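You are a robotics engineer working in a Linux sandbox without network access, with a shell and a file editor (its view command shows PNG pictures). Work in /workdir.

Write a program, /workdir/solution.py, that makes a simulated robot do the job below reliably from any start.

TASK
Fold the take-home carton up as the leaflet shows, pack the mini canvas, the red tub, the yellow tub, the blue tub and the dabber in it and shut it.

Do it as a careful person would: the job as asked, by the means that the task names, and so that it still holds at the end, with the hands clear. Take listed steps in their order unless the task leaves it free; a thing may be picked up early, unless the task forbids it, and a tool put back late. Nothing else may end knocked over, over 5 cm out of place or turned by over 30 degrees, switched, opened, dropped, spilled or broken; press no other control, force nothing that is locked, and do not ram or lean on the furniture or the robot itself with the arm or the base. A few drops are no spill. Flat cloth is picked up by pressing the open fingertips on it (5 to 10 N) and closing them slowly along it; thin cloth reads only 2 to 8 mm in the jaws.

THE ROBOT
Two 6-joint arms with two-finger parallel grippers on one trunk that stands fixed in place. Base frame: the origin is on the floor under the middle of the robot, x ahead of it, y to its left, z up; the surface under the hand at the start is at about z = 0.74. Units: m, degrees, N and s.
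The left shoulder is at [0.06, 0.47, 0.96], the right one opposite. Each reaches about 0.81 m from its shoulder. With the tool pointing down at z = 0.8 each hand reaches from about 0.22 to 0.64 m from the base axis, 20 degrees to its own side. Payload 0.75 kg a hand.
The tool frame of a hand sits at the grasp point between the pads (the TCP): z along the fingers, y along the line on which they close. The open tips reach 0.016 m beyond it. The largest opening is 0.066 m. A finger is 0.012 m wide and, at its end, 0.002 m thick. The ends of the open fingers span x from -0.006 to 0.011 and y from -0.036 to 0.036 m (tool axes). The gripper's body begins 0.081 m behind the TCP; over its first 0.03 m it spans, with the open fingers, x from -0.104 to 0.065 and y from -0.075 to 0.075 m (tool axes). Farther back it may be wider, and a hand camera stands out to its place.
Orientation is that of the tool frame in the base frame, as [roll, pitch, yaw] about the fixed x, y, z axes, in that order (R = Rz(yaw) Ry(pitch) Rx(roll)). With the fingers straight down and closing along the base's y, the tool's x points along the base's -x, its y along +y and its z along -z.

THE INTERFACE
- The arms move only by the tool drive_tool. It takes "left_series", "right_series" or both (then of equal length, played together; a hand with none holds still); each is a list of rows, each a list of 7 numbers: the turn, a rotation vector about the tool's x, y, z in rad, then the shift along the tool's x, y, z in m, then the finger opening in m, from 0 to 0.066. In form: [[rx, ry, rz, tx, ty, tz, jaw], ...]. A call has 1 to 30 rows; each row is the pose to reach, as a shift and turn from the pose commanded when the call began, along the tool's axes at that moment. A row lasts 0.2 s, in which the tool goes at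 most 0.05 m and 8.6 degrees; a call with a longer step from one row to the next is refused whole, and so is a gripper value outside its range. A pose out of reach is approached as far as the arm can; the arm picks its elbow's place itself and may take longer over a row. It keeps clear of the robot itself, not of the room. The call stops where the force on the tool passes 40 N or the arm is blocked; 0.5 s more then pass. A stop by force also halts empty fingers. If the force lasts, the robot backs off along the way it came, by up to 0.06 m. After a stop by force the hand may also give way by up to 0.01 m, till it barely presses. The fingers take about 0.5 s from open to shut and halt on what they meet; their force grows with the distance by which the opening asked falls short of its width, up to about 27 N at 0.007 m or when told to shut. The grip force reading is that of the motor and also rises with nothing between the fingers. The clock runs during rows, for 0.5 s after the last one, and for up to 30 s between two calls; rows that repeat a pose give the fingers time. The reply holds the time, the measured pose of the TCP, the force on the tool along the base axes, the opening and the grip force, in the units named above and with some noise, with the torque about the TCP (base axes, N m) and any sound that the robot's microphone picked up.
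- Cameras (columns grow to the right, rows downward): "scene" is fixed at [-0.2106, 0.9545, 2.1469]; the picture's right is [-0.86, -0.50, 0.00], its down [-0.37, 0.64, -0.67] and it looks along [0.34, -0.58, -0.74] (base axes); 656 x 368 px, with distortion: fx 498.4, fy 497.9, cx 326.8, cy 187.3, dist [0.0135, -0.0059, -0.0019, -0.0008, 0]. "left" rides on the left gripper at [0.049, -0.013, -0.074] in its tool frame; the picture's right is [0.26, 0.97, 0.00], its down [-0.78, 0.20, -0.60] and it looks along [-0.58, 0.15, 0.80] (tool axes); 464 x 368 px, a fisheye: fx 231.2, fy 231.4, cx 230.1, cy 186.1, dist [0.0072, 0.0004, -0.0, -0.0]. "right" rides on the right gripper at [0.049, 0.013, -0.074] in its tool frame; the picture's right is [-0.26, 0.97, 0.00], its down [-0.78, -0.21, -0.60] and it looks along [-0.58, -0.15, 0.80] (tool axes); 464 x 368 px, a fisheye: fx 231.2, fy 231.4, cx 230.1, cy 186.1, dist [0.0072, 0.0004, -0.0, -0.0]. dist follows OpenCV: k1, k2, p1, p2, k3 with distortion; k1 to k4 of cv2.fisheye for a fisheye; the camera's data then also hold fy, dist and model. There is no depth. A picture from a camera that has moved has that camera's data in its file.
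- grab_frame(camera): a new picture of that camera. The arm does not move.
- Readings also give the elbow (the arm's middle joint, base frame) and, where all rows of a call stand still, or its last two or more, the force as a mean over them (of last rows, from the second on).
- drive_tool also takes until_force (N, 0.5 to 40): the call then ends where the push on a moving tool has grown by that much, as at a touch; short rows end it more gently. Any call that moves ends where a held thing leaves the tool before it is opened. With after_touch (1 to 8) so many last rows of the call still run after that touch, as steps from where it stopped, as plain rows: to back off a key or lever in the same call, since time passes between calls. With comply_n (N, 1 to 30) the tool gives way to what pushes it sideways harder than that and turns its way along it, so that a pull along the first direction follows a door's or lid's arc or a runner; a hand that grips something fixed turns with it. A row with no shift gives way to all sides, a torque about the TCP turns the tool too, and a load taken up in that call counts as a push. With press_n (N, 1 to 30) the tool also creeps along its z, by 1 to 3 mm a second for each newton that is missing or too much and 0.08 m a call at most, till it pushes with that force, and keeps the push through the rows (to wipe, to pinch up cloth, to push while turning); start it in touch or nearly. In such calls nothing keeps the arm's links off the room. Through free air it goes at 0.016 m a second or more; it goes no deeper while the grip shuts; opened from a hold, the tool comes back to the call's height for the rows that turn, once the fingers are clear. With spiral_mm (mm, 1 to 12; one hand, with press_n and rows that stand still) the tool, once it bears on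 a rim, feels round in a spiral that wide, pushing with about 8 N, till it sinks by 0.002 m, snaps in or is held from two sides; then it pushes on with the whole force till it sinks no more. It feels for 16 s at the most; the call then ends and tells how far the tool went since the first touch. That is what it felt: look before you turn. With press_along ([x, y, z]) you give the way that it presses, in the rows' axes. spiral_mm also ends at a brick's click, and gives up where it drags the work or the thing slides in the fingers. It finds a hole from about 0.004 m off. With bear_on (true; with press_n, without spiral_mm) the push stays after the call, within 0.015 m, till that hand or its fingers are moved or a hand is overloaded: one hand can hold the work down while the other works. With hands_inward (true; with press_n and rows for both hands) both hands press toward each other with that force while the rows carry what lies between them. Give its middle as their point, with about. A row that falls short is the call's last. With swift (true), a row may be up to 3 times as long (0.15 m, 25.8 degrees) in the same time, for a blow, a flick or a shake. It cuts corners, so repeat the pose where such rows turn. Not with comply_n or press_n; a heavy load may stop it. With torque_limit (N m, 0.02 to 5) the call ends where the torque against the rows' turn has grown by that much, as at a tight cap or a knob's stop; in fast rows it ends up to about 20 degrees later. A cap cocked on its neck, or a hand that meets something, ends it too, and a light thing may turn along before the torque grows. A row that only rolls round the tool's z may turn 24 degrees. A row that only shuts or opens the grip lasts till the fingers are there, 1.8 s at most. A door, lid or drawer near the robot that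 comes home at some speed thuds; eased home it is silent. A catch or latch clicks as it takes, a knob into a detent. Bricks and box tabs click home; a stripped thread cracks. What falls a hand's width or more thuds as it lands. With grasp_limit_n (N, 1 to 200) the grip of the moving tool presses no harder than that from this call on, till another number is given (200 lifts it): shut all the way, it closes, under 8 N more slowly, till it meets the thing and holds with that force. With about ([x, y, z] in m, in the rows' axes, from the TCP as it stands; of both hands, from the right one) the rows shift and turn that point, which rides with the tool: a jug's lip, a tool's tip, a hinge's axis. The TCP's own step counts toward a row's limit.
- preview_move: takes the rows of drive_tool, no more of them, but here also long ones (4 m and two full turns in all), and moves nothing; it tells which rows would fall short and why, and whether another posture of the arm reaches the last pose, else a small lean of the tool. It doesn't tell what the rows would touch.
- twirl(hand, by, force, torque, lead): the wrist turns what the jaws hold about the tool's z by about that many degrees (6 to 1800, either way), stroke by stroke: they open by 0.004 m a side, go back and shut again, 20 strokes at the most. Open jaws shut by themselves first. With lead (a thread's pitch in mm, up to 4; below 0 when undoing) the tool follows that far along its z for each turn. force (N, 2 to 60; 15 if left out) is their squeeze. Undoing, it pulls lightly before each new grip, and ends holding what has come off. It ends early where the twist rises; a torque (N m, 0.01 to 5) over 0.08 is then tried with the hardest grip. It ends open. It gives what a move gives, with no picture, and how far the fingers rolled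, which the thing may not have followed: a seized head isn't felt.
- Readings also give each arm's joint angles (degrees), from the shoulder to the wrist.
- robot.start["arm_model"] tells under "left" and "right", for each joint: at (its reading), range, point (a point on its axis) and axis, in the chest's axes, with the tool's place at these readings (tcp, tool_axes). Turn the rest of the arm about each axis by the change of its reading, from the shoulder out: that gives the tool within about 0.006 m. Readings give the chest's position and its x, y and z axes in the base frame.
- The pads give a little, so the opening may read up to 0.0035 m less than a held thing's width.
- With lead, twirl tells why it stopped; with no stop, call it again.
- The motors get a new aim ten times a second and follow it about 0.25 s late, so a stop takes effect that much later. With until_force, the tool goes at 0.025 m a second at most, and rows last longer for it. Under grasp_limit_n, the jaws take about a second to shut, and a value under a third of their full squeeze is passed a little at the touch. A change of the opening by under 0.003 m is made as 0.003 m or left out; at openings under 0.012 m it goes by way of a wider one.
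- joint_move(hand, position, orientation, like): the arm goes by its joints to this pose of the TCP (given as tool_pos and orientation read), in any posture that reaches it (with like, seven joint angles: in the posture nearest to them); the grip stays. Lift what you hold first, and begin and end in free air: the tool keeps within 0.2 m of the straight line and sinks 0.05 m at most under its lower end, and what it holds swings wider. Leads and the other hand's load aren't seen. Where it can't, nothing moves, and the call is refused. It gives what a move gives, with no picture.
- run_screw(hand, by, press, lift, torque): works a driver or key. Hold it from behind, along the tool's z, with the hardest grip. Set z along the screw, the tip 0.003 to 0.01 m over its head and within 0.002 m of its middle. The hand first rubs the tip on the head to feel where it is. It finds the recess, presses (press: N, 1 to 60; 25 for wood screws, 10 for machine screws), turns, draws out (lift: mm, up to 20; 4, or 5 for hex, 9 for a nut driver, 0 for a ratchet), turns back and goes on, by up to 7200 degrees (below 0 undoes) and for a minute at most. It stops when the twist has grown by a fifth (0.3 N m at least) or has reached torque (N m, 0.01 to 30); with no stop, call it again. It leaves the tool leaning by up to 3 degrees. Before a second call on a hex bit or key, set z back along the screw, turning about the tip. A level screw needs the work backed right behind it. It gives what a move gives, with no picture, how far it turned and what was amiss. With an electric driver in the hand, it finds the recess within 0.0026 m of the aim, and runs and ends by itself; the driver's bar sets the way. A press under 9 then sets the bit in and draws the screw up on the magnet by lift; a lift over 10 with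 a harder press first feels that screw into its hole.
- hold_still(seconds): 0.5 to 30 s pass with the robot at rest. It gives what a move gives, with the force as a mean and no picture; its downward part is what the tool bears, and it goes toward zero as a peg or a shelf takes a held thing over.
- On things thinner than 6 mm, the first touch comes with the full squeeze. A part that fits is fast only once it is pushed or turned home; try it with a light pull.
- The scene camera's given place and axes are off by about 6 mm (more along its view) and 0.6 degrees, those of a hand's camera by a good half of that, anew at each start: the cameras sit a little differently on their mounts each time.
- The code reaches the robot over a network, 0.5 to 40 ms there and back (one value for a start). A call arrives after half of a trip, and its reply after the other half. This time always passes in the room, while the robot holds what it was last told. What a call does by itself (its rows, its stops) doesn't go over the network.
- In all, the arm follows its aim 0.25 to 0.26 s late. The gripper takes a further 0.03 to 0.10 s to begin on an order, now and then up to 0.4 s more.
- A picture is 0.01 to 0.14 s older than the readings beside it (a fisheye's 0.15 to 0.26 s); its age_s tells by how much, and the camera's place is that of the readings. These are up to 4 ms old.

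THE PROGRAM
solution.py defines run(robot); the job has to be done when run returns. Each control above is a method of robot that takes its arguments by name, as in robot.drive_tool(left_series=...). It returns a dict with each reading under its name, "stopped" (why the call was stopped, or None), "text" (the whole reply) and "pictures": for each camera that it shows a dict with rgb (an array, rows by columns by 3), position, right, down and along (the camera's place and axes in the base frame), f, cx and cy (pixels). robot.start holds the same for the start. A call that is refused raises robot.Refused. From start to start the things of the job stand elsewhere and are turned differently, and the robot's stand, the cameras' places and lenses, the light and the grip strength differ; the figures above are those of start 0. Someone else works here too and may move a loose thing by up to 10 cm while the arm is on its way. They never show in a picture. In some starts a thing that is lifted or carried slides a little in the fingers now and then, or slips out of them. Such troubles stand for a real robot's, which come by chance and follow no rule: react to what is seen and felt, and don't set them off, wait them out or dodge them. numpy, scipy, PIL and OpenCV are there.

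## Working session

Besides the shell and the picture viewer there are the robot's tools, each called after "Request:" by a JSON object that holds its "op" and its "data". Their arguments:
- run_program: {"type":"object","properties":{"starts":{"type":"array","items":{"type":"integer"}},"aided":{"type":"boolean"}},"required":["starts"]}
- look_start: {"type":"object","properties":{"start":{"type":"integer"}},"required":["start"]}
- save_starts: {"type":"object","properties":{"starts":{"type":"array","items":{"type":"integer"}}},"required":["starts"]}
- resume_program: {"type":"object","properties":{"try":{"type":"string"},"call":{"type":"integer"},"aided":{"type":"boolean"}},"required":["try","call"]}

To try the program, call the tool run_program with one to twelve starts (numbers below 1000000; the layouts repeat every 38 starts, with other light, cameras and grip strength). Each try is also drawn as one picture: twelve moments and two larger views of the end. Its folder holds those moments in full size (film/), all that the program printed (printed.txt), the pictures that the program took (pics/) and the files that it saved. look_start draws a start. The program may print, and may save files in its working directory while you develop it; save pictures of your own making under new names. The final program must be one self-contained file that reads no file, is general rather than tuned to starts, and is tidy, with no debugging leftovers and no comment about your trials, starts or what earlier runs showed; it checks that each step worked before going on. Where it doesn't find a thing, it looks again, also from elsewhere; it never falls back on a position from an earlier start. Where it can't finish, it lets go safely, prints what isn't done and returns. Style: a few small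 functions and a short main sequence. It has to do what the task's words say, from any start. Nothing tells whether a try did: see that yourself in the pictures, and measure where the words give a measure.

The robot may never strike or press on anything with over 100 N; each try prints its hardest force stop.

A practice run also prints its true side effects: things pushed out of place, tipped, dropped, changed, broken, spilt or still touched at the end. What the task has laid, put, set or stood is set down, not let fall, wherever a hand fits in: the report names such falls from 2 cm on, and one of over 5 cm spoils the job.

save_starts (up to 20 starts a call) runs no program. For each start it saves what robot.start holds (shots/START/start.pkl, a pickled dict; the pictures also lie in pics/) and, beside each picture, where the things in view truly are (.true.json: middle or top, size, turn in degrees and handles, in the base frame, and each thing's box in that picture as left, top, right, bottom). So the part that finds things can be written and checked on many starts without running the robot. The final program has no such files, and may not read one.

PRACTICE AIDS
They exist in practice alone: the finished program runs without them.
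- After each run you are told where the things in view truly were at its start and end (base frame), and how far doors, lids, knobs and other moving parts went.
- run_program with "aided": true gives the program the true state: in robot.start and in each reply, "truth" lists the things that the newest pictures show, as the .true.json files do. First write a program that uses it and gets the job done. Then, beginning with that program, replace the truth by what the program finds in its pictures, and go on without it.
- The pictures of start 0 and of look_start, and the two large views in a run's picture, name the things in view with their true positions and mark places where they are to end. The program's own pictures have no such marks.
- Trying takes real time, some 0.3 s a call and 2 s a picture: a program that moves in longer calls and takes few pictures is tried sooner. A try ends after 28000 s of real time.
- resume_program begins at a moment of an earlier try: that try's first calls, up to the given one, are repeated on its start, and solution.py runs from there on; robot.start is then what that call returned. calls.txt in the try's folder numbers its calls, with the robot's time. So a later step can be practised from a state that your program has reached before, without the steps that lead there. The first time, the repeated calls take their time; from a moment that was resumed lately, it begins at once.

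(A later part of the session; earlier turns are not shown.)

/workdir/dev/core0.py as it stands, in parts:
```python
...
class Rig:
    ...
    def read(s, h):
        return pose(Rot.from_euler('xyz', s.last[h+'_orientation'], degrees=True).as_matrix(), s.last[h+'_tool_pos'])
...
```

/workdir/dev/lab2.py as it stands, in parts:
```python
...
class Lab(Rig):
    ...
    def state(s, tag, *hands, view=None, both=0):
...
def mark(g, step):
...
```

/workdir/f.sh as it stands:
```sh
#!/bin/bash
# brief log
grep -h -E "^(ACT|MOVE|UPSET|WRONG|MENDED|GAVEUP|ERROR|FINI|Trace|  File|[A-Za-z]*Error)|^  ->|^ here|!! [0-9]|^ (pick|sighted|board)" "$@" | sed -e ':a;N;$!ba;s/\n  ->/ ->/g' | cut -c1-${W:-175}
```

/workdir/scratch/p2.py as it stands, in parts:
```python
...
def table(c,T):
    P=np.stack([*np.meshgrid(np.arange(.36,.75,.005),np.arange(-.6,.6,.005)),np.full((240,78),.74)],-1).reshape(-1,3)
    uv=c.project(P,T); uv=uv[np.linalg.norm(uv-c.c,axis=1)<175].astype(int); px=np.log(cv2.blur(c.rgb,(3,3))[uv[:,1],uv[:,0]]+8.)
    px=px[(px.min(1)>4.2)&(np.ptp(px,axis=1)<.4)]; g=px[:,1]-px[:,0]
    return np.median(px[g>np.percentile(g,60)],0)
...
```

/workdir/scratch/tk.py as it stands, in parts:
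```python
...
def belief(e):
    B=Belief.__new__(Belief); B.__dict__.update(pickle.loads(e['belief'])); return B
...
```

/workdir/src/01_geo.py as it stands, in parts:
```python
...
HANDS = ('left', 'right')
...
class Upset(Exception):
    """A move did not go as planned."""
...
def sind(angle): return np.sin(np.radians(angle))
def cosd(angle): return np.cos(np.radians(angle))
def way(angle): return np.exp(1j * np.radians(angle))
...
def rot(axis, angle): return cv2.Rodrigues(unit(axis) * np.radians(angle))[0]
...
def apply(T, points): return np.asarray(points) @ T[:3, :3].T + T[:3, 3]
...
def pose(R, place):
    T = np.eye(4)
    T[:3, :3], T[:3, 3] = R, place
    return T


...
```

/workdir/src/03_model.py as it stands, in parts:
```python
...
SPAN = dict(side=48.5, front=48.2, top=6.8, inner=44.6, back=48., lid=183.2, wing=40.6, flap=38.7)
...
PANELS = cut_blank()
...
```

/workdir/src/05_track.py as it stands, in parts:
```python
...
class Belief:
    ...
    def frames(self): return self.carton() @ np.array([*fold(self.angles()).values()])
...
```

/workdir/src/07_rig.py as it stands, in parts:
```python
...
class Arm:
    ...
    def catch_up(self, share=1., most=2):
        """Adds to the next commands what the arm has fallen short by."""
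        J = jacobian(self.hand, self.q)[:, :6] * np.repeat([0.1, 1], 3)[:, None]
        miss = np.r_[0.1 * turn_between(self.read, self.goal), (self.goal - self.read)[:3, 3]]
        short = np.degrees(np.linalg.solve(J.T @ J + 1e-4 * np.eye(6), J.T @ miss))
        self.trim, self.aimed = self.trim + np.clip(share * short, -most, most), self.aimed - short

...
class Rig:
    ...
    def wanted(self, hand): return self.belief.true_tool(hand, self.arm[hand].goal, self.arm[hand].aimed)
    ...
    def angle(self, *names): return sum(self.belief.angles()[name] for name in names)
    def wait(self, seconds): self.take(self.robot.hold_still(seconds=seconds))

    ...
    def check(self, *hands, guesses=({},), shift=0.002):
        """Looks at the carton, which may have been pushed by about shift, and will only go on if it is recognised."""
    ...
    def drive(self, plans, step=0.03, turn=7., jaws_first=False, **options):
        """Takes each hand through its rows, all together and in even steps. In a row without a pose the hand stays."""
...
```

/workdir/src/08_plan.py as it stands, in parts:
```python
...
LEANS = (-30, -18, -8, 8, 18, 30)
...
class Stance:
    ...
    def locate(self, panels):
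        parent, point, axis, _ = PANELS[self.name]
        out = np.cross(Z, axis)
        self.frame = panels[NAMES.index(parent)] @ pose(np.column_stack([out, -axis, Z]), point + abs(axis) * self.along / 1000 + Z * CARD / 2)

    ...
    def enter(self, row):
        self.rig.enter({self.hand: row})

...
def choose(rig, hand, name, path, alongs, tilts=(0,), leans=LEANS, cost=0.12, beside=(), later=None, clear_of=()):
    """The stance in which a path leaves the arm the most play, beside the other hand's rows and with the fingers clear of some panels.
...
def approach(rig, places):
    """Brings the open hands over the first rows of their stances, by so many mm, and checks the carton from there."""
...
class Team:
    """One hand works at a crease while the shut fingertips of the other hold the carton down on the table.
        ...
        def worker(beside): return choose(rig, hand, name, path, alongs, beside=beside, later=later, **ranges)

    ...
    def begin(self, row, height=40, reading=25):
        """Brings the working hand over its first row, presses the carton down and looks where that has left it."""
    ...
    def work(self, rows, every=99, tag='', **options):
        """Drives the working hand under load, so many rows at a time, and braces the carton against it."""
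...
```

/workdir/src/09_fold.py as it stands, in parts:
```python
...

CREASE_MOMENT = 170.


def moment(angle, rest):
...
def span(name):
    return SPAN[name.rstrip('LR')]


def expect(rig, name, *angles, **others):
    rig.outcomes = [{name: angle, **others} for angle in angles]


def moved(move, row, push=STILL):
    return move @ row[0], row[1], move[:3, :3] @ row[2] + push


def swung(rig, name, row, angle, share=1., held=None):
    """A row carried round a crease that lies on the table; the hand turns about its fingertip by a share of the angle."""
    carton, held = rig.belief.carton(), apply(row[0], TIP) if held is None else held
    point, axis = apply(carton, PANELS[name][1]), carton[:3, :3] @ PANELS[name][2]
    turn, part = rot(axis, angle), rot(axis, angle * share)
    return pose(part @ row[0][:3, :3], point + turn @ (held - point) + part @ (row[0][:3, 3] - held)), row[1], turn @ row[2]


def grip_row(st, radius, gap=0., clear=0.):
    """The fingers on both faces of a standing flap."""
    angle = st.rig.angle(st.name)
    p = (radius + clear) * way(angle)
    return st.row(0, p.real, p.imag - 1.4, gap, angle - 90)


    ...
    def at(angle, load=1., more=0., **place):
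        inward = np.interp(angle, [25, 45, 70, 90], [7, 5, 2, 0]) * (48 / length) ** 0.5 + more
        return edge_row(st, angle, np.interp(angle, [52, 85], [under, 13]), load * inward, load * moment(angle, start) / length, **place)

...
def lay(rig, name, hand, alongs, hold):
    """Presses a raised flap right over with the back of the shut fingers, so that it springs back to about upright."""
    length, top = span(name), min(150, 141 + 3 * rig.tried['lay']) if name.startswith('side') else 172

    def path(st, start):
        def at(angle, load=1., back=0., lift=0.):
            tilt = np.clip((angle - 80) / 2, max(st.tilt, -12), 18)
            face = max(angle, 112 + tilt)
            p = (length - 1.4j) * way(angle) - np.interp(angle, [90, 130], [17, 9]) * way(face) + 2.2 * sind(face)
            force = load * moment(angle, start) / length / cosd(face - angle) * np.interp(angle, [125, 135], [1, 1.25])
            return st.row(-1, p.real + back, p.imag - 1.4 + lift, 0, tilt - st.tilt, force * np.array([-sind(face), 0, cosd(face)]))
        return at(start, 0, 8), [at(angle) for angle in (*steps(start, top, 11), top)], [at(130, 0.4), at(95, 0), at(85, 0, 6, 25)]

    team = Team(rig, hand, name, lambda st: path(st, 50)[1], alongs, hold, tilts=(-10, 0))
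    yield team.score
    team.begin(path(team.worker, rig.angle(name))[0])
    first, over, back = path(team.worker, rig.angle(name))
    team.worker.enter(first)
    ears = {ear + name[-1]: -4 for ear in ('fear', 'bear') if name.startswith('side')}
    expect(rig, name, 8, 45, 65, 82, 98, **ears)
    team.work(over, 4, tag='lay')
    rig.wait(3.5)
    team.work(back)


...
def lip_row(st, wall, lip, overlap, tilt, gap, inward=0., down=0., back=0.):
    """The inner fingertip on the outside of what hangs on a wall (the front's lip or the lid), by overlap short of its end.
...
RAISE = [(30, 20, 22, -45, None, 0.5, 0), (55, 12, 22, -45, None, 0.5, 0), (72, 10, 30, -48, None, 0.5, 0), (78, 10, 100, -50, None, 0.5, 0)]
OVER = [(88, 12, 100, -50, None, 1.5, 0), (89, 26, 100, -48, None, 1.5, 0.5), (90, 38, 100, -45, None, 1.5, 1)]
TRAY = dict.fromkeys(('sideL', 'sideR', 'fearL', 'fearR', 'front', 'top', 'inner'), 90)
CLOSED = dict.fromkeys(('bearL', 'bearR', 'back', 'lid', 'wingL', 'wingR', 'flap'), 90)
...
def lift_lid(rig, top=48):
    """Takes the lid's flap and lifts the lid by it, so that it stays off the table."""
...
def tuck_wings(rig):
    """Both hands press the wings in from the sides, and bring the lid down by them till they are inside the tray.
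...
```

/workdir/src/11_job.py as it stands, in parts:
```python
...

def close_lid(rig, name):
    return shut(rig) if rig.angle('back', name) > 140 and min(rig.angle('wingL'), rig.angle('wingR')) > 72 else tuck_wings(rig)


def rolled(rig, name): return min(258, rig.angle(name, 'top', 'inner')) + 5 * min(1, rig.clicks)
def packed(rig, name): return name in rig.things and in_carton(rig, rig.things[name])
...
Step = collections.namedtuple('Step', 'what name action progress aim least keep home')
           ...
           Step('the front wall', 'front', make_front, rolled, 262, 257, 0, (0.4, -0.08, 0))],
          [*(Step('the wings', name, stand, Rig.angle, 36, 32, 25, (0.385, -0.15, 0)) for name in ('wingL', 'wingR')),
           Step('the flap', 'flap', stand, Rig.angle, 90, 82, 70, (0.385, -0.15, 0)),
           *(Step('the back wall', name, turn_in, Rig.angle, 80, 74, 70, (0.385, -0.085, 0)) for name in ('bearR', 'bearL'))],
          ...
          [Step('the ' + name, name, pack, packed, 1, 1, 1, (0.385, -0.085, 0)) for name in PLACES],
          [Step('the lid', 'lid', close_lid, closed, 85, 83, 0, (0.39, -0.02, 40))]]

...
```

View /workdir/runs/034_start8/film.png

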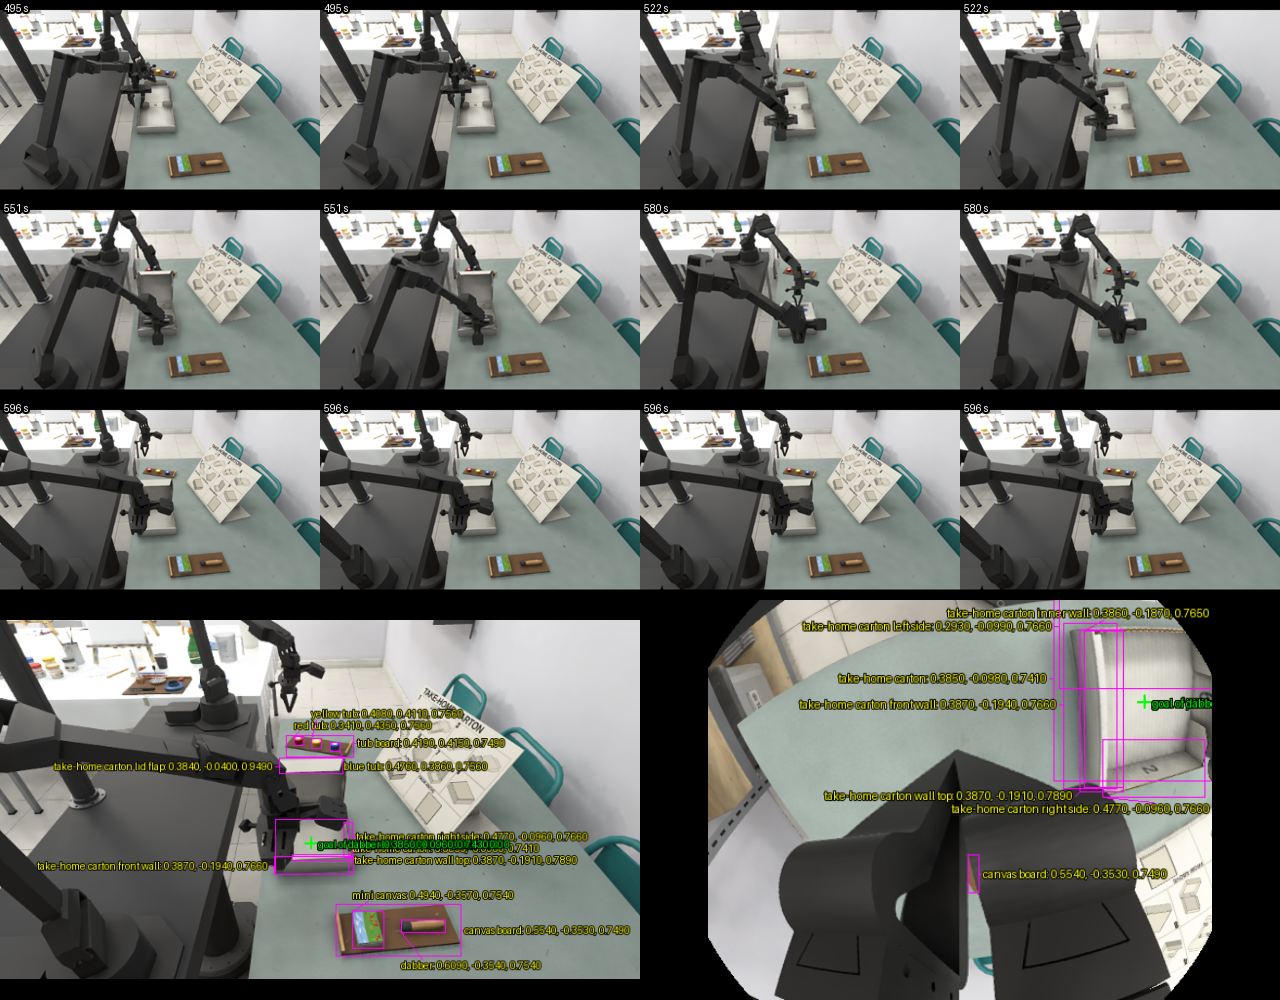

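```bash
cd /workdir; awk '/^def lift_lid/{on=1} /^# -+ Packing/{on=0} on' runs/038_start7/solution.py | cut -c1-220; grep -n "STEPS = " -A14 runs/038_start7/solution.py | cut -c1-200
```

```text
def lift_lid(rig, top=62):
    """Takes the near wing and lifts the lid by it, so that it stays off the table."""
    def path(st):
        up = [swung(rig, 'back', grip_row(st, 20), angle, 0.6) for angle in (*np.linspace(5, top, 9), 0.7 * top, 0.4 * top)]
        return [grip_row(st, 20, 30)], [grip_row(st, 20)] * 2, up, [swung(rig, 'back', grip_row(st, 20, 30, clear), 0.4 * top, 0.6) for clear in (0, 0, 50)]

    team = Team(rig, 'left', 'wingL', lambda st: sum(path(st), []), [190], ('sideL', [-30, -10], 91), leans=(-25, -15, 15, 25))
    yield team.score
    team.begin(path(team.worker)[0][0])
    first, grip, up, off = path(team.worker)
    team.worker.enter(first[0])
    rig.outcomes = [dict(back=back, lid=lid, wingL=rig.angle('wingL')) for back, lid in ((0, 0), (10, -2), (5, 12), (20, 0))]
    team.work(grip, grasp_limit_n=10, tag='grip')
    team.work(up, tag='lid')
    team.work(off)


def lid_path(st, rest=()):
    """The shut fingers get under the lid's end, raise it, and slide down its outside."""
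    wall, lid = st.rig.angle('back'), st.rig.angle('lid')
    behind_flap = 18 + SPAN['flap'] * max(0, cosd(wall + lid + st.rig.angle('flap')))
    rows = [lip_row(st, wall, lid, 22 if wall + lid < 80 else 110, -45, None, back=back) for back in (behind_flap, 0)]
    return rows + [lip_row(st, *row) for row in (*RAISE, *rest) if row[0] + row[1] > min(wall + lid + 8, 140) or row in UPRIGHT]


def raise_back(rig):
    """Stands the back wall up against its ears, and lets it come back as far as it will."""
    team = Team(rig, 'left', 'back', lambda st: lid_path(st, UPRIGHT), [0], ('sideL', [-30, -10], 91), later=dict(back=90, lid=45), leans=(0, *LEANS))
    yield team.score
    st = team.worker
    team.begin(lid_path(st)[0], 50)
    first, *rows = lid_path(st, UPRIGHT)
    st.enter(first)
    rig.outcomes = [dict(back=back, lid=lid) for back, lid in ((45, 0), (33, 0), (40, 15), (20, 15), (8, 35), (10, 0))]
    team.work(rows, 3, tag='raise')
    rig.wait(2.5)
    team.work([rows[-3], st.row(-1, 130, 70, 0, -55), st.row(-1, 230, 140, 0, -45), st.row(-1, 230, 200, 0, -35)])


def tuck_row(st, lift, angle, rest):
    """The shut fingertips on the outside of the lid's flap, with the lid ajar by lift degrees."""
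    p = SPAN['lid'] * way(lift) - 193 + 46.6j + (28 + 3.5j) * way(lift - angle)
    return st.row(1, p.real, p.imag, 0, -48, np.array([-0.85 * moment(angle, rest) / 29, 0, -1.0 * (angle > rest)]))


def shut(rig):
    """The left hand swings the lid over; the right one backs the carton, tucks the flap in and presses the lid home."""
    def stop(st, x=1.4, z=38, push=0.): return st.row(1, x, z, 0, -45, -push * X)
    def on_top(x, z, down=0.): return front.row(1, x, z, 0, -30, -down * Z)
    def on_lid(angle, inward=0.5, down=3.2): return lip_row(back, 89, angle, 136, angle - 103, 0, inward, down)
    def behind(row, off): return on_lid(lid - 11 * off, norm(row[2][:2]) + 0.5, 3.2 * max(0, 1 - 2 * off))

    front = choose(rig, 'right', 'front', lambda st: [stop(st), tuck_row(st, 15, 60, 60), st.row(1, -25, 52, 0, -30)], [0], leans=(-18, -8, 0, 8, 18))
    back = choose(rig, 'left', 'back', lambda st: lid_path(st, OVER), [0], leans=(0, *LEANS), later=dict(back=90, lid=90))
    yield min(front.score, back.score)
    approach(rig, {front: (stop(front, 8), 40), back: (lid_path(back)[0], 50)})
    first, *rows = lid_path(back, OVER)
    rig.enter({'right': stop(front, 6), 'left': first})
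    front.enter(stop(front, 2.5))
    sprung = [dict(back=a, lid=b, flap=rig.angle('flap')) for a, b in ((82, 80), (70, 70), (55, 55), (50, 35), (45, 15), (42, 0))]
    rig.outcomes = [CLOSED, {**CLOSED, 'lid': 84, 'flap': 35}, *sprung]
    for k in range(0, len(rows), 2):
        rig.drive({'left': rows[k:k + 2], 'right': [stop(front, 2, push=0.5)] * len(rows[k:k + 2])})
        rig.arm['left'].catch_up(0.4, 1)
        rig.state('shut', 'left', 'right') #dev
    lid, rest = 70, rig.angle('flap')
    rig.drive({'right': [stop(front, 30), front.row(1, 50, 90, 60, -45)]})
    for _ in range(3):
        rig.belief = rig.belief.guessing(dict(back=89, lid=lid, bearL=90, bearR=90), 3)
        rig.look('right', guesses=[dict(lid=lid + more, flap=rest) for more in (-14, -6, 2, 9)])
        short = 161 - rig.angle('back', 'lid')
        if short < 3:
            break
        lid += min(short, 7)
        rig.drive({'left': [on_lid(lid)]})
    mark(rig, 'over') #dev
    for st in (front, back):
        st.locate(rig.belief.frames())
    lift, rest = 180 - rig.angle('back', 'lid'), rig.angle('flap')
    front.enter(tuck_row(front, lift, rest - 18, rest))
    rig.state('first', 'right', 'left') #dev
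    angles = steps(rest, 112, 10)
    rows = [tuck_row(front, np.interp(angle, [rest, 95], [lift, 18]), angle, rest) for angle in angles]
    rig.drive({'right': rows, 'left': [behind(row, np.clip((angle - rest - 5) / 25, 0, 1)) for row, angle in zip(rows, angles)]})
    rig.state('tuck', 'right', 'left') #dev
    rows = [tuck_row(front, lift, 94 + lift, rest) for lift in (16, 14, 12, 10, 9)]
    rig.drive({'right': rows, 'left': [behind(row, 1) for row in rows]})
    rig.state('tuck', 'right', 'left') #dev
    rig.drive({'right': [rows[-1]] * 2, 'left': [on_lid(lid + 4, 4, 2), on_lid(lid + 10, 4, 5)]})
    rig.state('in', 'right', 'left') #dev
    for rows in ([stop(front, -6, 53, 2), stop(front, 12, 68)], [on_top(10, 100), on_top(-22, 95)], [on_top(-22, 49, 4)], [on_top(-22, 48, 10)]):
        rig.drive({'right': rows, 'left': [on_lid(lid + 10, 1, 5)] * len(rows)})
        rig.state('press', 'right', 'left') #dev
    rig.wait(4)
    rig.belief = rig.belief.guessing(CLOSED)
    rig.drive({'left': [back.row(1, 8, 60, 56, -20), back.row(1, 40, 120, 56, -20)]})
    rig.state('left off', 'left') #dev
    rig.drive({'right': [on_top(-22, 52), on_top(-20, 65), on_top(30, 110)]})


1507:STEPS = [*(Step('the sides', name, stand, Rig.angle, 80, 70, (0.395, -0.075)) for name in ('sideR', 'sideL')),
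1508-         *(Step('the ears', name, turn_in, Rig.angle, 65, 55, (0.385, -0.07)) for name in ('fearR', 'fearL')),
1509-         *(Step('the ears', name, turn_in, Rig.angle, 84, 76, (0.385, -0.07)) for name in ('bearR', 'bearL')),
1510-         *(Step('the ears', name, turn_in, Rig.angle, 50, 45, (0.385, -0.07)) for name in ('fearR', 'fearL')),
1511-         Step('the front wall', 'front', make_front, rolled, 262, 255, (0.4, -0.08)),
1512-         *(Step('the wings', name, stand, Rig.angle, 83, 79, (0.385, -0.17)) for name in ('wingL', 'wingR')),
1513-         Step('the flap', 'flap', stand, Rig.angle, 38, 38, (0.385, -0.17)),
1514-         *(Step('the back wall', name, turn_in, Rig.angle, 80, 74, (0.385, -0.085)) for name in ('bearR', 'bearL')),
1515-         Step('the back wall', 'back', make_back, Rig.angle, 28, 18, (0.385, -0.085)),
1516-         *(Step('the ' + name, name, pack, packed, 1, 1, (0.385, -0.085)) for name in PLACES),
1517-         Step('the lid', 'lid', lambda rig, name: shut(rig), closed, 84, 84, (0.385, -0.085))]
1518-
1519-
1520-def survey(rig):
1521-    """Finds the blank, the table's edge and the boards."""
```

```bash
cd /workdir; ./f.sh runs/038_start7/log.txt | awk '/ACT wingL/{on=1} on' | grep -v sighted | head -40; cat src/05_track.py | cut -c1-200
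```

```text
ACT wingL scoop 7.6 -> 456 t=630 [ 0.387 -0.145] 0 wingL=0(1)
ACT wingL tip_up 9.7 -> 476 t=651 [ 0.411 -0.134] 4 wingR=5(1)
ACT wingL scoop 6.0 -> 492 t=668 [ 0.407 -0.134] -2 wingL=6(7)
ACT wingL scoop 8.3
   !! 502 stopped in row 3 (left hand): the force on the tool passed its limit at 43 N ; 
UPSET 502 stopped in row 3 (left hand): the force on the tool passed its limit at 43 N (the readings are from after the stop); the commanded pose is now the measured one -> 50
ACT wingL tip_up 5.6 -> 524 t=703 [ 0.406 -0.128] -1
 here -3.7; (0,1,0) -0.0 (-1,1,0) -2.6 (0,2,0) 6.9
MOVE carry [ 0.385 -0.13 ] 0 -> 534 t=721 [ 0.386 -0.128] 0
 here 1.4; (0,1,0) 6.6
MOVE carry [ 0.385 -0.15 ] 0 -> 544 t=734 [ 0.383 -0.147] 0
ACT wingL scoop 0.3 -> 560 t=753 [ 0.382 -0.143] -6 wingL=15(14) wingR=0(0)
 here 0.9; (-1,1,0) -2.1 (-1,1,1) -10.3 (-1,2,0) -2.0 (0,2,0) 7.9
MOVE carry [ 0.385 -0.13 ] 0 -> 570 t=771 [ 0.386 -0.131] 0 flap=-0(nan)
ACT wingL scoop 8.8 -> 585 t=788 [ 0.386 -0.126] -6 wingL=29(28)
ACT wingL scoop 12.0 -> 598 t=801 [ 0.39  -0.121] -8
 here -1.3; (0,1,0) 6.2
MOVE carry [ 0.385 -0.15 ] 0 -> 608 t=815 [ 0.382 -0.147] 0
ACT wingL scoop 6.2 -> 624 t=834 [ 0.386 -0.139] -2 wingL=40(40)
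ACT wingL lay 6.0 -> 640 t=853 [ 0.391 -0.133] -2 wingL=90(94)
 here -2.9; (0,1,0) 2.6 (-1,1,0) 6.5
MOVE carry [ 0.365 -0.15 ] 0 -> 650 t=869 [ 0.367 -0.148] 0
ACT wingR rock 7.1 -> 664 t=888 [ 0.372 -0.142] 6
ACT wingR rock 5.7 -> 679 t=906 [ 0.371 -0.131] 6 wingR=6(9)
ACT wingR scoop 9.8 -> 692 t=920 [ 0.372 -0.128] 4
ACT wingR scoop 9.2 -> 708 t=937 [ 0.384 -0.118] 9 wingR=44(42)
ACT wingR lay 2.9 -> 724 t=959 [ 0.387 -0.112] 12 wingL=95(94) wingR=102(100)
ACT flap scoop 7.9 -> 739 t=976 [ 0.393 -0.109] 12 flap=4(4)
ACT flap scoop 8.5 -> 755 t=994 [ 0.389 -0.113] 11 flap=16(17)
ACT flap scoop 7.6 -> 770 t=1012 [ 0.391 -0.118] 12 flap=48(46)
 here 0.8; (0,0,0) 7.1
MOVE carry [ 0.385 -0.085] 0 -> 780 t=1026 [ 0.388 -0.087] 0
ACT back lift_lid 7.0 -> 793 t=1043 [ 0.396 -0.087] 1 back=5(nan) wingL=90(91)
ACT back raise_back 5.8 -> 808 t=1068 [ 0.401 -0.073] 1 back=25(nan) lid=20(nan)
ACT back raise_back 6.5 -> 823 t=1091 [ 0.394 -0.077] 1 back=39(nan) lid=3(nan) wingR=98(nan)
ACT mini canvas search 4
ACT mini canvas pick 14.4
 pick mini canvas right lean 0 take 14.2 put 14.4
ACT mini canvas place 4
ACT red tub pick 7.3
# ---------------------------------------------------------------- Keeping track of the carton

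class Belief:
    """A Kalman filter over the carton's pose, its crease angles and the errors of both arms."""
    ANGLES, ARM = slice(6, 20), {'left': slice(20, 29), 'right': slice(29, 38)}

    def __init__(self):
        self.start, self.x = on_table(0, 0, 0), np.zeros(38)
        self.P = np.diag(np.square([0.003] * 20 + [*np.radians([0.5, 0.6, 0.8, 2, 2, 2]), 0.002, 0.002, 0.002] * 2))
        self.views, self.score, self.edges, self.found = None, 0., np.zeros(len(NAMES)), np.zeros(len(NAMES))

    @property
    def share(self): return self.found.sum() / (self.edges.sum() + 5)
    def carton(self): return turned(self.start, self.x[:3], self.x[3:6])
    def angles(self): return dict(zip(HINGES, np.degrees(self.x[self.ANGLES])))
    def frames(self): return self.carton() @ np.array([*fold(self.angles()).values()])
    def loosen(self, part, sd): self.P[part, part] += np.diag(np.square(sd))

    def points(self):
        frames = self.frames()[EDGE_PANEL]
        return np.einsum('nij,nj->ni', frames[:, :3, :3], EDGE_POINT) + frames[:, :3, 3]

    def anew(self, parts=(), values=(), sds=()):
        """A copy with some parts of the state set afresh."""
        new = Belief()
        new.start, new.x, new.P = self.start, self.x.copy(), self.P.copy()
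        for i, value, sd in zip(parts, values, sds):
            new.P[i, :] = new.P[:, i] = 0
            new.x[i], new.P[i, i] = value, sd ** 2
        return new

    def guessing(self, angles, sd=7):
        return self.anew([6 + HINGES.index(name) for name in angles], np.radians([*angles.values()]), [np.radians(sd)] * len(angles))

    def jostled(self, shift):
        """A copy in which the carton may have been pushed by about this much."""
        new = self.anew()
        new.loosen(slice(2, 5), [5 * shift, shift, shift])
        return new

    def placed(self, T, shift=0.012, turn=3):
        """A copy in which the carton lies flat on the table within about this much of a pose."""
        new = self.anew(range(6), [0] * 6, [0.003, 0.003, np.radians(turn), shift, shift, 0.0003])
        new.start = on_table(*T[:2, 3], yaw_of(T))
        return new

    def true_tool(self, hand, T, q, sense=1):
        """Where a tool that is read at T really is; with sense -1, the reverse."""
        error = sense * jacobian(hand, q) @ self.x[self.ARM[hand]]
        return turned(T, error[:3], error[3:])

    def eye(self, view):
        return self.true_tool(view.hand, view.read, view.q) @ view.camera.mount

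    def sight(self, view):
        """The edges in view: pixel, normal, kind (face, far side of a cut, fold, flat crease), whether they lie against the
        table, the derivative of their shift by the state, their panel and their weight."""
        frames, eye, project = self.frames(), self.eye(view), view.camera.project
        R, top, crease = frames[EDGE_PANEL, :3, :3], EDGE_POINT[:, 2] > 0, EDGE_CREASE >= 0
        bend = np.where(crease, self.x[5 + EDGE_CREASE], 0)
        out, up = np.einsum('nij,nj->ni', R, EDGE_OUT), R[:, :, 2] * np.where(top, 1, -1)[:, None]
        p = self.points() - out * (top * np.tan(np.clip(bend, 0, 2.1) / 2) * CARD / 2)[:, None]
        uv, far = project(p, eye), norm(eye[:3, 3] - p)
        face, cut = (((eye[:3, 3] - p) * normal).sum(1) / far > 0.05 for normal in (up, out))
        k = np.flatnonzero((face | cut & ~crease) & (uv > 3).all(1) & (uv < np.subtract(view.rgb.shape[1::-1], 4)).all(1) & (p[:, 2] > TABLE_Z - 0.02))
        k = k[view.fingers[uv[k, 1].astype(int), uv[k, 0].astype(int)] == 0]
        hits = panel_hits(frames, eye[:3, 3], p[k])
        for own in (EDGE_PANEL, np.where(crease, EDGE_CREASE, EDGE_PANEL)):
            hits[own[k], np.arange(len(k))] = np.inf
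        clear = hits.min(0) > 1 - 0.0005 / far[k]
        k, backed = k[clear], np.isfinite(hits.min(0)[clear])
        p, uv, face, cut, crease, bend, out, up = (a[k] for a in (p, uv, face, cut, crease, bend, out, up))
        by_shift = np.stack([(project(p + 1e-4 * e, eye) - uv) / 1e-4 for e in np.eye(3)], -1)
        along = np.einsum('nij,nj->ni', by_shift, np.cross(up, out))
        normal = along[:, ::-1] * [1, -1] / norm(along)[:, None]
        normal *= np.sign(np.einsum('ni,nij,nj->n', normal, by_shift, np.where(face[:, None], out, up)))[:, None]
        g = np.einsum('ni,nij->nj', normal, by_shift)
        J = np.zeros((len(k), 38))
        J[:, :6] = np.c_[np.cross(p - frames[0, :3, 3], g), g]
        for j, name in enumerate(HINGES):
            J[:, 6 + j] = MOVED_BY[EDGE_PANEL[k], j] * (np.cross(p - apply(frames[j + 1], PANELS[name][1]), g) @ frames[j + 1, :3, :3] @ PANELS[name][2])
        J[:, self.ARM[view.hand]] = -np.c_[np.cross(p - view.read[:3, 3], g), g] @ jacobian(view.hand, view.q)
        kind = np.where(crease, np.where(abs(bend) < 0.45, 3, 2), np.where(face, np.where(cut | ~backed, 0, 2), 1))
        too_thin = (kind == 1) & (abs((g * up).sum(1)) * CARD < 2.5)
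        weight = np.clip(norm(along) / 800, 0, 1) * ~too_thin * np.array([1, 0.5, 0.5, 0.25])[kind]
        return [a[weight > 0] for a in (uv, normal, kind, ~backed & (kind != 3) & (~cut | crease), J, EDGE_PANEL[k], weight)]

    def fitted(self, view):
        """A copy that is fitted to a picture, with each panel's edges in view, those that were found, and a score to compare guesses by."""
        new, info = self.anew(), np.linalg.inv(self.P)
        for doubt in (1, 0.6, 0.35, 0.2, 0.12, 0.07, 0.04, 0, 0):
            uv, normal, kind, outline, J, panel, weight = new.sight(view)
            if len(uv) < 15:
                return self.anew()
            sd = np.clip(doubt * np.sqrt(((J @ self.P) * J).sum(1)), 0, 20) + 0.8
            d, strength, hidden = view.edge_profiles(uv, normal, kind, outline, int(min(40, 2.5 * np.percentile(sd, 90))))
            before, after = np.roll(strength, 1, 1), np.roll(strength, -1, 1)
            likely = ((strength >= before) & (strength > after) & (abs(d) < d[-1])) * np.clip((strength - 0.012) / 0.08, 0, 1) * (1 + strength)
            at = d + (d[1] - d[0]) * np.clip((after - before) / (2 * (2 * strength - before - after) + 1e-6), -0.5, 0.5)
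            weight, change = weight * ~hidden, np.zeros(38)
            for _ in range(4):
                pull = likely * np.exp(-0.5 * ((at - (J @ change)[:, None]) / sd[:, None]) ** 2)
                total = pull.sum(1)
                trust = weight / (total + 0.15) / (2 * sd) ** 2
                A = J.T @ (J * (trust * total)[:, None]) + info
                change = np.linalg.solve(A, J.T @ (trust * (pull * at).sum(1)) - info @ (new.x - self.x))
            new.x += change
        P, moved = np.linalg.inv(A), new.x - self.x
        new.edges, new.found = (np.bincount(panel, part, len(NAMES)) for part in (weight, weight * (total > 0.15)))
        new.P, new.score = (P + P.T) / 2, (1.7 * new.found - 0.7 * new.edges).sum() - 0.5 * moved @ info @ moved
        new.debug = uv, normal, kind, hidden, total, (pull * at).sum(1) / (total + 1e-9) #dev
        return new

    def seeing(self, views):
        """A copy that is fitted to those of the pictures that bear it out."""
        new, fits = self.anew(), []
        for view in views:
            fits.append(new.fitted(view))
            new = fits[-1] if fits[-1].share > 0.45 else new
        new.views = views
        new.score, new.edges, new.found = (sum(parts) for parts in zip(*((fit.score, fit.edges, fit.found) for fit in fits)))
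        new.fits = " ".join(f"{fit.share:.2f}x{fit.edges.sum():.0f}" for fit in fits) #dev
        return new

    def mended(self, views, fixed):
        """This fitted belief, or a clearly better one with other angles for the panels that fit worst."""
        best, lack = self, (self.edges - 1.3 * self.found) * [name in HINGES and name not in fixed for name in NAMES]
        for i in [i for i in lack.argsort()[:-3:-1] if lack[i] > 3]:
            angles = best.angles()[NAMES[i]] + np.array([0, -14, 14, -30, 30, -48])
            same, *others = (best.guessing({NAMES[i]: angle}, 6).seeing(views) for angle in angles[(angles > -25) & (angles < 115) | (angles == angles[0])])
            rivals = [rival for rival in others if rival.found[i] > max(same.found[i] + 4, 0.75 * rival.edges[i]) and rival.score > same.score + 6]
            best = max(rivals, key=lambda belief: belief.score, default=same if same.found[i] > best.found[i] + 4 else best)
        return best
```

```bash
cd /workdir; cp -r src old/src_041a; cat src/01_geo.py | cut -c1-200; python3 - <<'EOF'
import re
s=open('/workdir/src/09_fold.py').read()
a=s.index('def lift_lid(')
new='''def lift_lid(rig, top=56):
    """Takes the lid's flap and lifts the lid by it, pulling it straight, so that it stays off the table."""
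    def path(st):
        grip = grip_row(st, 20)
        up = [swung(rig, 'back', (*grip[:2], 2.5 * st.frame[:3, 0]), angle) for angle in (*np.linspace(4, top, 9), 0.7 * top, 0.4 * top)]
        return [grip_row(st, 20, 30, 45), grip_row(st, 20, 30)], [grip] * 2, up, [swung(rig, 'back', grip_row(st, 20, 34, clear), 0.4 * top) for clear in (0, 0, 50)]

    team = Team(rig, 'left', 'flap', lambda st: sum(path(st), []), [0], ('sideL', [-30, -10], 91))
    yield team.score
    team.begin(path(team.worker)[0][0], 10, 18)
    around, grip, up, off = path(team.worker)
    for row in around:
        team.worker.enter(row)
    rig.outcomes = [dict(back=back, lid=lid, flap=rig.angle('flap')) for back, lid in ((0, 0), (10, -2), (5, 12), (20, 0))]
    team.work(grip, grasp_limit_n=12, tag='grip')
    team.work(up, tag='lid')
    team.work(off)


def lid_path(st):
    """The shut fingers get under the lid's end, slide down its outside as it rises, and press the back wall against its ears."""
    wall, lid = st.rig.angle('back'), st.rig.angle('lid')
    behind_flap = 18 + SPAN['flap'] * max(0, cosd(wall + lid + st.rig.angle('flap')))
    rows = [lip_row(st, wall, lid, 22 if wall + lid < 80 else 110, -45, None, back=back) for back in (behind_flap, 0)]
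    return rows + [lip_row(st, *row) for row in RAISE if row[0] + row[1] > wall + lid + 8] + [lip_row(st, 89, max(12, lid), 115, -50, None, 1.5)]


def raise_back(rig):
    """Stands the back wall up against its ears, and lets it come back as far as it will."""
    team = Team(rig, 'left', 'back', lid_path, [0], ('sideL', [-30, -10], 91), later=dict(back=90, lid=30), leans=(0, *LEANS))
    yield team.score
    st = team.worker
    team.begin(lid_path(st)[0], 50, 18)
    first, *rows = lid_path(st)
    st.enter(first)
    rig.outcomes = [dict(back=back, lid=lid) for back, lid in ((46, 2), (35, 18), (36, 0), (20, 15), (8, 35), (10, 0))]
    team.work(rows, 3, tag='raise')
    rig.wait(2.5)
    team.work([lip_row(st, *at, -45, None) for at in ((75, 10, 90), (55, 6, 40))] + [st.row(-1, 190, 170, 0, -45), st.row(-1, 190, 240, 0, -35)])


def lid_row(st, lid, down=0., inward=0., clear=0.):
    """The inner fingertip on the lid, and the outer one behind the back wall."""
    p = 46.6j + (min(54, 50 / sind(lid)) - 1.4j) * way(90 + lid) + clear * (1 + 1j)
    return st.row(-1, p.real, p.imag, 64, np.interp(lid, [45, 66], [-45, -37]), np.array([-inward, 0, -down]))


def tuck_row(st, lid, flap, push=0., down=0.):
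    """The back of the shut fingers on the outside of the lid's flap."""
    p = SPAN['lid'] * way(90 - lid) - 193 + 46.6j + (24 + 3.5j) * way(90 - lid - flap)
    return st.row(1, p.real, p.imag, 0, -34, np.array([-push, 0, -down]))


def shut(rig):
    """The left hand swings the lid over, while the right one backs the carton. Then the left one backs it, while the right one
    presses the flap in and takes it down behind the front wall. The flap springs against that wall and keeps the lid shut."""
    def before_wall(st, x, z=38, gap=0): return st.row(1, x, z, gap, -45)

    def swing(st):
        over = [lip_row(st, 90, lid, 128, -46, None, 2, 1.5) for lid in (26, 38) if lid > rig.angle('lid')]
        return lid_path(st) + over + [lid_row(st, lid, 3, 1.5) for lid in (max(40, min(rig.angle('lid'), 52)), 52, 60, AJAR)]

    front = choose(rig, 'right', 'front', lambda st: [before_wall(st, 2), tuck_row(st, AJAR, 50), tuck_row(st, 83, 108, 9)], [0], leans=(0, -8, 8, -18, 18))
    back = choose(rig, 'left', 'back', lambda st: swing(st) + [lid_row(st, 90, 10)], [0], leans=(0, -8, 8, -18, 18), later=CLOSED)
    yield min(front.score, back.score)
    approach(rig, {front: (before_wall(front, 8), 40), back: (swing(back)[0], 50)})
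    first, *rows = swing(back)
    rig.enter({'right': before_wall(front, 8), 'left': first})
    front.enter(before_wall(front, 2.5))
    rest = rig.angle('flap')
    rig.outcomes = [CLOSED] + [dict(back=wall, lid=lid, flap=rest) for wall, lid in ((88, 82), (72, 70), (52, 52), (48, 35), (44, 12))]
    for k in range(0, len(rows), 3):
        rig.drive({'left': rows[k:k + 3]})
        rig.arm['left'].catch_up(0.4, 1)
        rig.state('swing', 'left', 'right') #dev
    rig.drive({'right': [before_wall(front, 25), before_wall(front, 55, 75, 60)]})
    rig.check(*HANDS, guesses=[dict(back=88, lid=AJAR + more, flap=rest) for more in (-14, -7, 0, 7)], shift=0.004)
    mark(rig, 'ajar') #dev
    for st in (front, back):
        st.locate(rig.belief.frames())
    lid, rest = rig.angle('back', 'lid') - 90, rig.angle('flap')
    if not 52 < lid < 76:
        raise Upset('the lid has not come down as far as it should')
    front.enter(tuck_row(front, lid, rest - 22))
    rig.state('first', 'right', 'left') #dev
    for part in ([(lid, rest, 0, 0), (lid, 85, 3, 0), (lid, 100, 5, 0)], [(max(lid, 73), 116, 8, 0.5)], [(78, 114, 9, 1), (83, 109, 9, 2), (84, 108, 8, 3)]):
        rig.drive({'right': [tuck_row(front, *at) for at in part], 'left': [lid_row(back, AJAR + at[0] - lid, 3 + at[3], at[2]) for at in part]}, 0.012)
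        for arm in rig.arm.values():
            arm.catch_up(0.5, 1)
        rig.state('tuck', 'right', 'left', both=1) #dev
    rig.drive({'right': [before_wall(front, *at) for at in ((-7, 52), (10, 62), (55, 75, 60))], 'left': [lid_row(back, 84, 5, push) for push in (3, 1, 0)]})
    rig.state('in', 'right', 'left') #dev
    rig.check(*HANDS, guesses=[dict(back=89, lid=84, flap=92), dict(back=89, lid=76, flap=85), dict(back=89, lid=80, flap=50)], shift=0.004)
    if rig.angle('back', 'lid', 'flap') > 252:
        rig.drive({'left': [lid_row(back, 90, 8), lid_row(back, 91, 12)]})
        rig.state('home', 'left') #dev
        rig.wait(5)
    rig.drive({'left': [lid_row(back, 88, clear=clear) for clear in (3, 15, 45)]})
    rig.state('off', 'left') #dev


'''
s=s[:a]+new
s=s.replace("OVER = [(88, 12, 100, -50, None, 1.5, 0), (89, 26, 100, -48, None, 1.5, 0.5), (90, 38, 100, -45, None, 1.5, 1)]\n","AJAR = 66\n")
old=s[s.index('def swung('):s.index('def grip_row(')]
s=s.replace(old,'''def swung(rig, name, row, angle):
    """A row carried round a crease that lies on the table."""
    carton = rig.belief.carton()
    point, turn = apply(carton, PANELS[name][1]), rot(carton[:3, :3] @ PANELS[name][2], angle)
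    return moved(pose(turn, point - turn @ point), row)


''')
s=s.replace('''"""Presses a raised flap right over with the back of the shut fingers, so that it springs back to about upright."""
    length, top = span(name), min(150, 141 + 3 * rig.tried['lay']) if name.startswith('side') else 172
''','''"""Presses a raised flap over with the back of the shut fingers, so far that it springs back to where it is wanted."""
    length, top = span(name), OVERBEND[name.rstrip('LR')] + 3 * min(3, rig.tried['lay'])
''')
s=s.replace("[at(130, 0.4), at(95, 0), at(85, 0, 6, 25)]","[at(0.8 * top, 0.4), at(0.58 * top, 0), at(0.52 * top, 0, 6, 25)]")
s=s.replace("expect(rig, name, 8, 45, 65, 82, 98, **ears)","expect(rig, name, 8, 45, 63, 80, 96, **ears)")
s=s.replace("CREASE_MOMENT = 170.\n","CREASE_MOMENT = 170.\nOVERBEND = dict(side=141, front=141, wing=168, flap=114)\n")
open('/workdir/src/09_fold.py','w').write(s)
s=open('/workdir/src/11_job.py').read()
s=s.replace('''def close_lid(rig, name):
    return shut(rig) if rig.angle('back', name) > 140 and min(rig.angle('wingL'), rig.angle('wingR')) > 72 else tuck_wings(rig)


''','')
s=s.replace("Rig.angle, 36, 32, 25, (0.385, -0.15, 0))","Rig.angle, 83, 79, 70, (0.385, -0.15, 0))").replace("Rig.angle, 90, 82, 70, (0.385, -0.15, 0))","Rig.angle, 55, 50, 40, (0.385, -0.15, 0))")
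s=s.replace("Step('the lid', 'lid', close_lid, closed, 85, 83, 0, (0.39, -0.02, 40))","Step('the lid', 'lid', shut, closed, 85, 83, 0, (0.385, -0.085, 0))")
open('/workdir/src/11_job.py','w').write(s)
EOF
sed -i 's/^def shut(rig):/def shut(rig, _):/' src/09_fold.py
time python3 sim/go.py - "C=(.385,-.085,0),edge=.26,off=1,mu_f=.7,mu_c=.45,fold=TRAY(back=42,lid=4,flap=62,wingL=95,wingR=95),cols=4,opts=dict(log=1,first='lid',until=10,touch=1,view=dict(az=-90,el=8,width=.55,at=(0,30,80),size=(300,220)))" 2>&1 | cut -c1-260 | tail -70
```

```text
"""Folds the take-home carton, packs the art things in it and shuts it.

The hand cameras keep track of the carton's place, its crease angles and the arms' own errors. Each fold is made by one
hand while the other holds the carton down, and is looked at afterwards and repeated if need be. Folded card springs
back, so every flap is taken well past the angle at which it is to stay.

Poses are 4 x 4 matrices in metres; angles are in degrees; places on the carton are in millimetres.
"""
import collections
import itertools
import re
import time

import cv2
import numpy as np
from scipy.spatial import ConvexHull
from scipy.spatial.transform import Rotation

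HANDS = ('left', 'right')
X, Y, Z = np.eye(3)
OUTWARD = {'left': Y, 'right': -Y}
STILL = np.zeros(3)
TABLE_Z = 0.74


class Upset(Exception):
    """A move did not go as planned."""


class GaveUp(Exception):
    """The job can't be finished."""


# ---------------------------------------------------------------- Geometry

def sind(angle): return np.sin(np.radians(angle))
def cosd(angle): return np.cos(np.radians(angle))
def way(angle): return np.exp(1j * np.radians(angle))
def norm(v): return np.linalg.norm(v, axis=-1)
def unit(v): return np.asarray(v, float) / (np.linalg.norm(v) + 1e-12)
def rot(axis, angle): return cv2.Rodrigues(unit(axis) * np.radians(angle))[0]
def inv(T): return pose(T[:3, :3].T, -T[:3, :3].T @ T[:3, 3])
def apply(T, points): return np.asarray(points) @ T[:3, :3].T + T[:3, 3]
def yaw_of(T): return np.degrees(np.arctan2(T[1, 0], T[0, 0]))
def on_table(x, y, yaw): return pose(rot(Z, yaw), [x, y, TABLE_Z])
def shifted(T, shift): return pose(T[:3, :3], T[:3, 3] + shift)
def raised(T, mm): return shifted(T, Z * mm / 1000)
def turn_between(A, B): return Rotation.from_matrix(B[:3, :3] @ A[:3, :3].T).as_rotvec()
def turned(T, turn, shift): return pose(cv2.Rodrigues(turn)[0] @ T[:3, :3], T[:3, 3] + shift)
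def between(A, B, t): return turned(A, turn_between(A, B) * t, (B - A)[:3, 3] * t)
def steps(start, end, size): return np.linspace(start, end, int(abs(end - start) / size) + 2)
def other(hand): return HANDS[hand == 'left']


def pose(R, place):
    T = np.eye(4)
    T[:3, :3], T[:3, 3] = R, place
    return T


def downward(closing):
    """The tool's axes with the fingers straight down, closing along a level direction."""
    return np.column_stack([np.cross(Z, closing), closing, -Z])


 see 3 lr 0.93 0.90x198 0.93x321 
== mark 3 lid
ACT lid shut 14.0
 stances front r along 0 lean 0 tilt 0 side -1 score 14.0; back l along 0 lean 0 tilt 0 side 1 score 14.2;
 see 6 rl 0.88 0.93x215 0.88x485 
 #11 swing | l [-1 188 189] e[-1 -1 1] F[-1 2 -1] gap 0.0/17 | hold 5 | front=90 top=90 inner=90 back=56 lid=9 flap=62 sideL=90 fearL=90 bearL=89 wingL=95 sideR=90 fearR=90 bearR=89 wingR=95 | [0.385, -0.085, 0.744] 0 1
       
 #12 swing | l [-1 85 118] e[-1 -1 2] F[-5 9 6] gap 0.0/17 | hold 5 | back=86 lid=16 | [0.386, -0.087, 0.741] 0 0
       l:p>lid[0,-1,-1] r:m>front[0,1,-1]
 #13 swing | l [-0 86 66] e[-0 1 -3] F[0 1 6] gap 64.1/0 | hold 5 | back=90 lid=36 | [0.387, -0.089, 0.741] 0 0
       l:m>lid[0,-1,-2] r:m>front[0,1,-1]
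 #14 swing | l [-0 74 51] e[-0 1 -2] F[-4 7 7] gap 64.0/0 | hold 5 | lid=64 | [0.387, -0.089, 0.741] 0 0
       l:m>lid[0,-1,-2] r:m>front[0,1,0]
 see 17 lr 0.89 0.72x68 0.89x189 lid-5 flap+8
== mark 17 end
wall 11.3 peak 16
real	0m13.163s
user	0m17.368s
sys	0m0.818s
```

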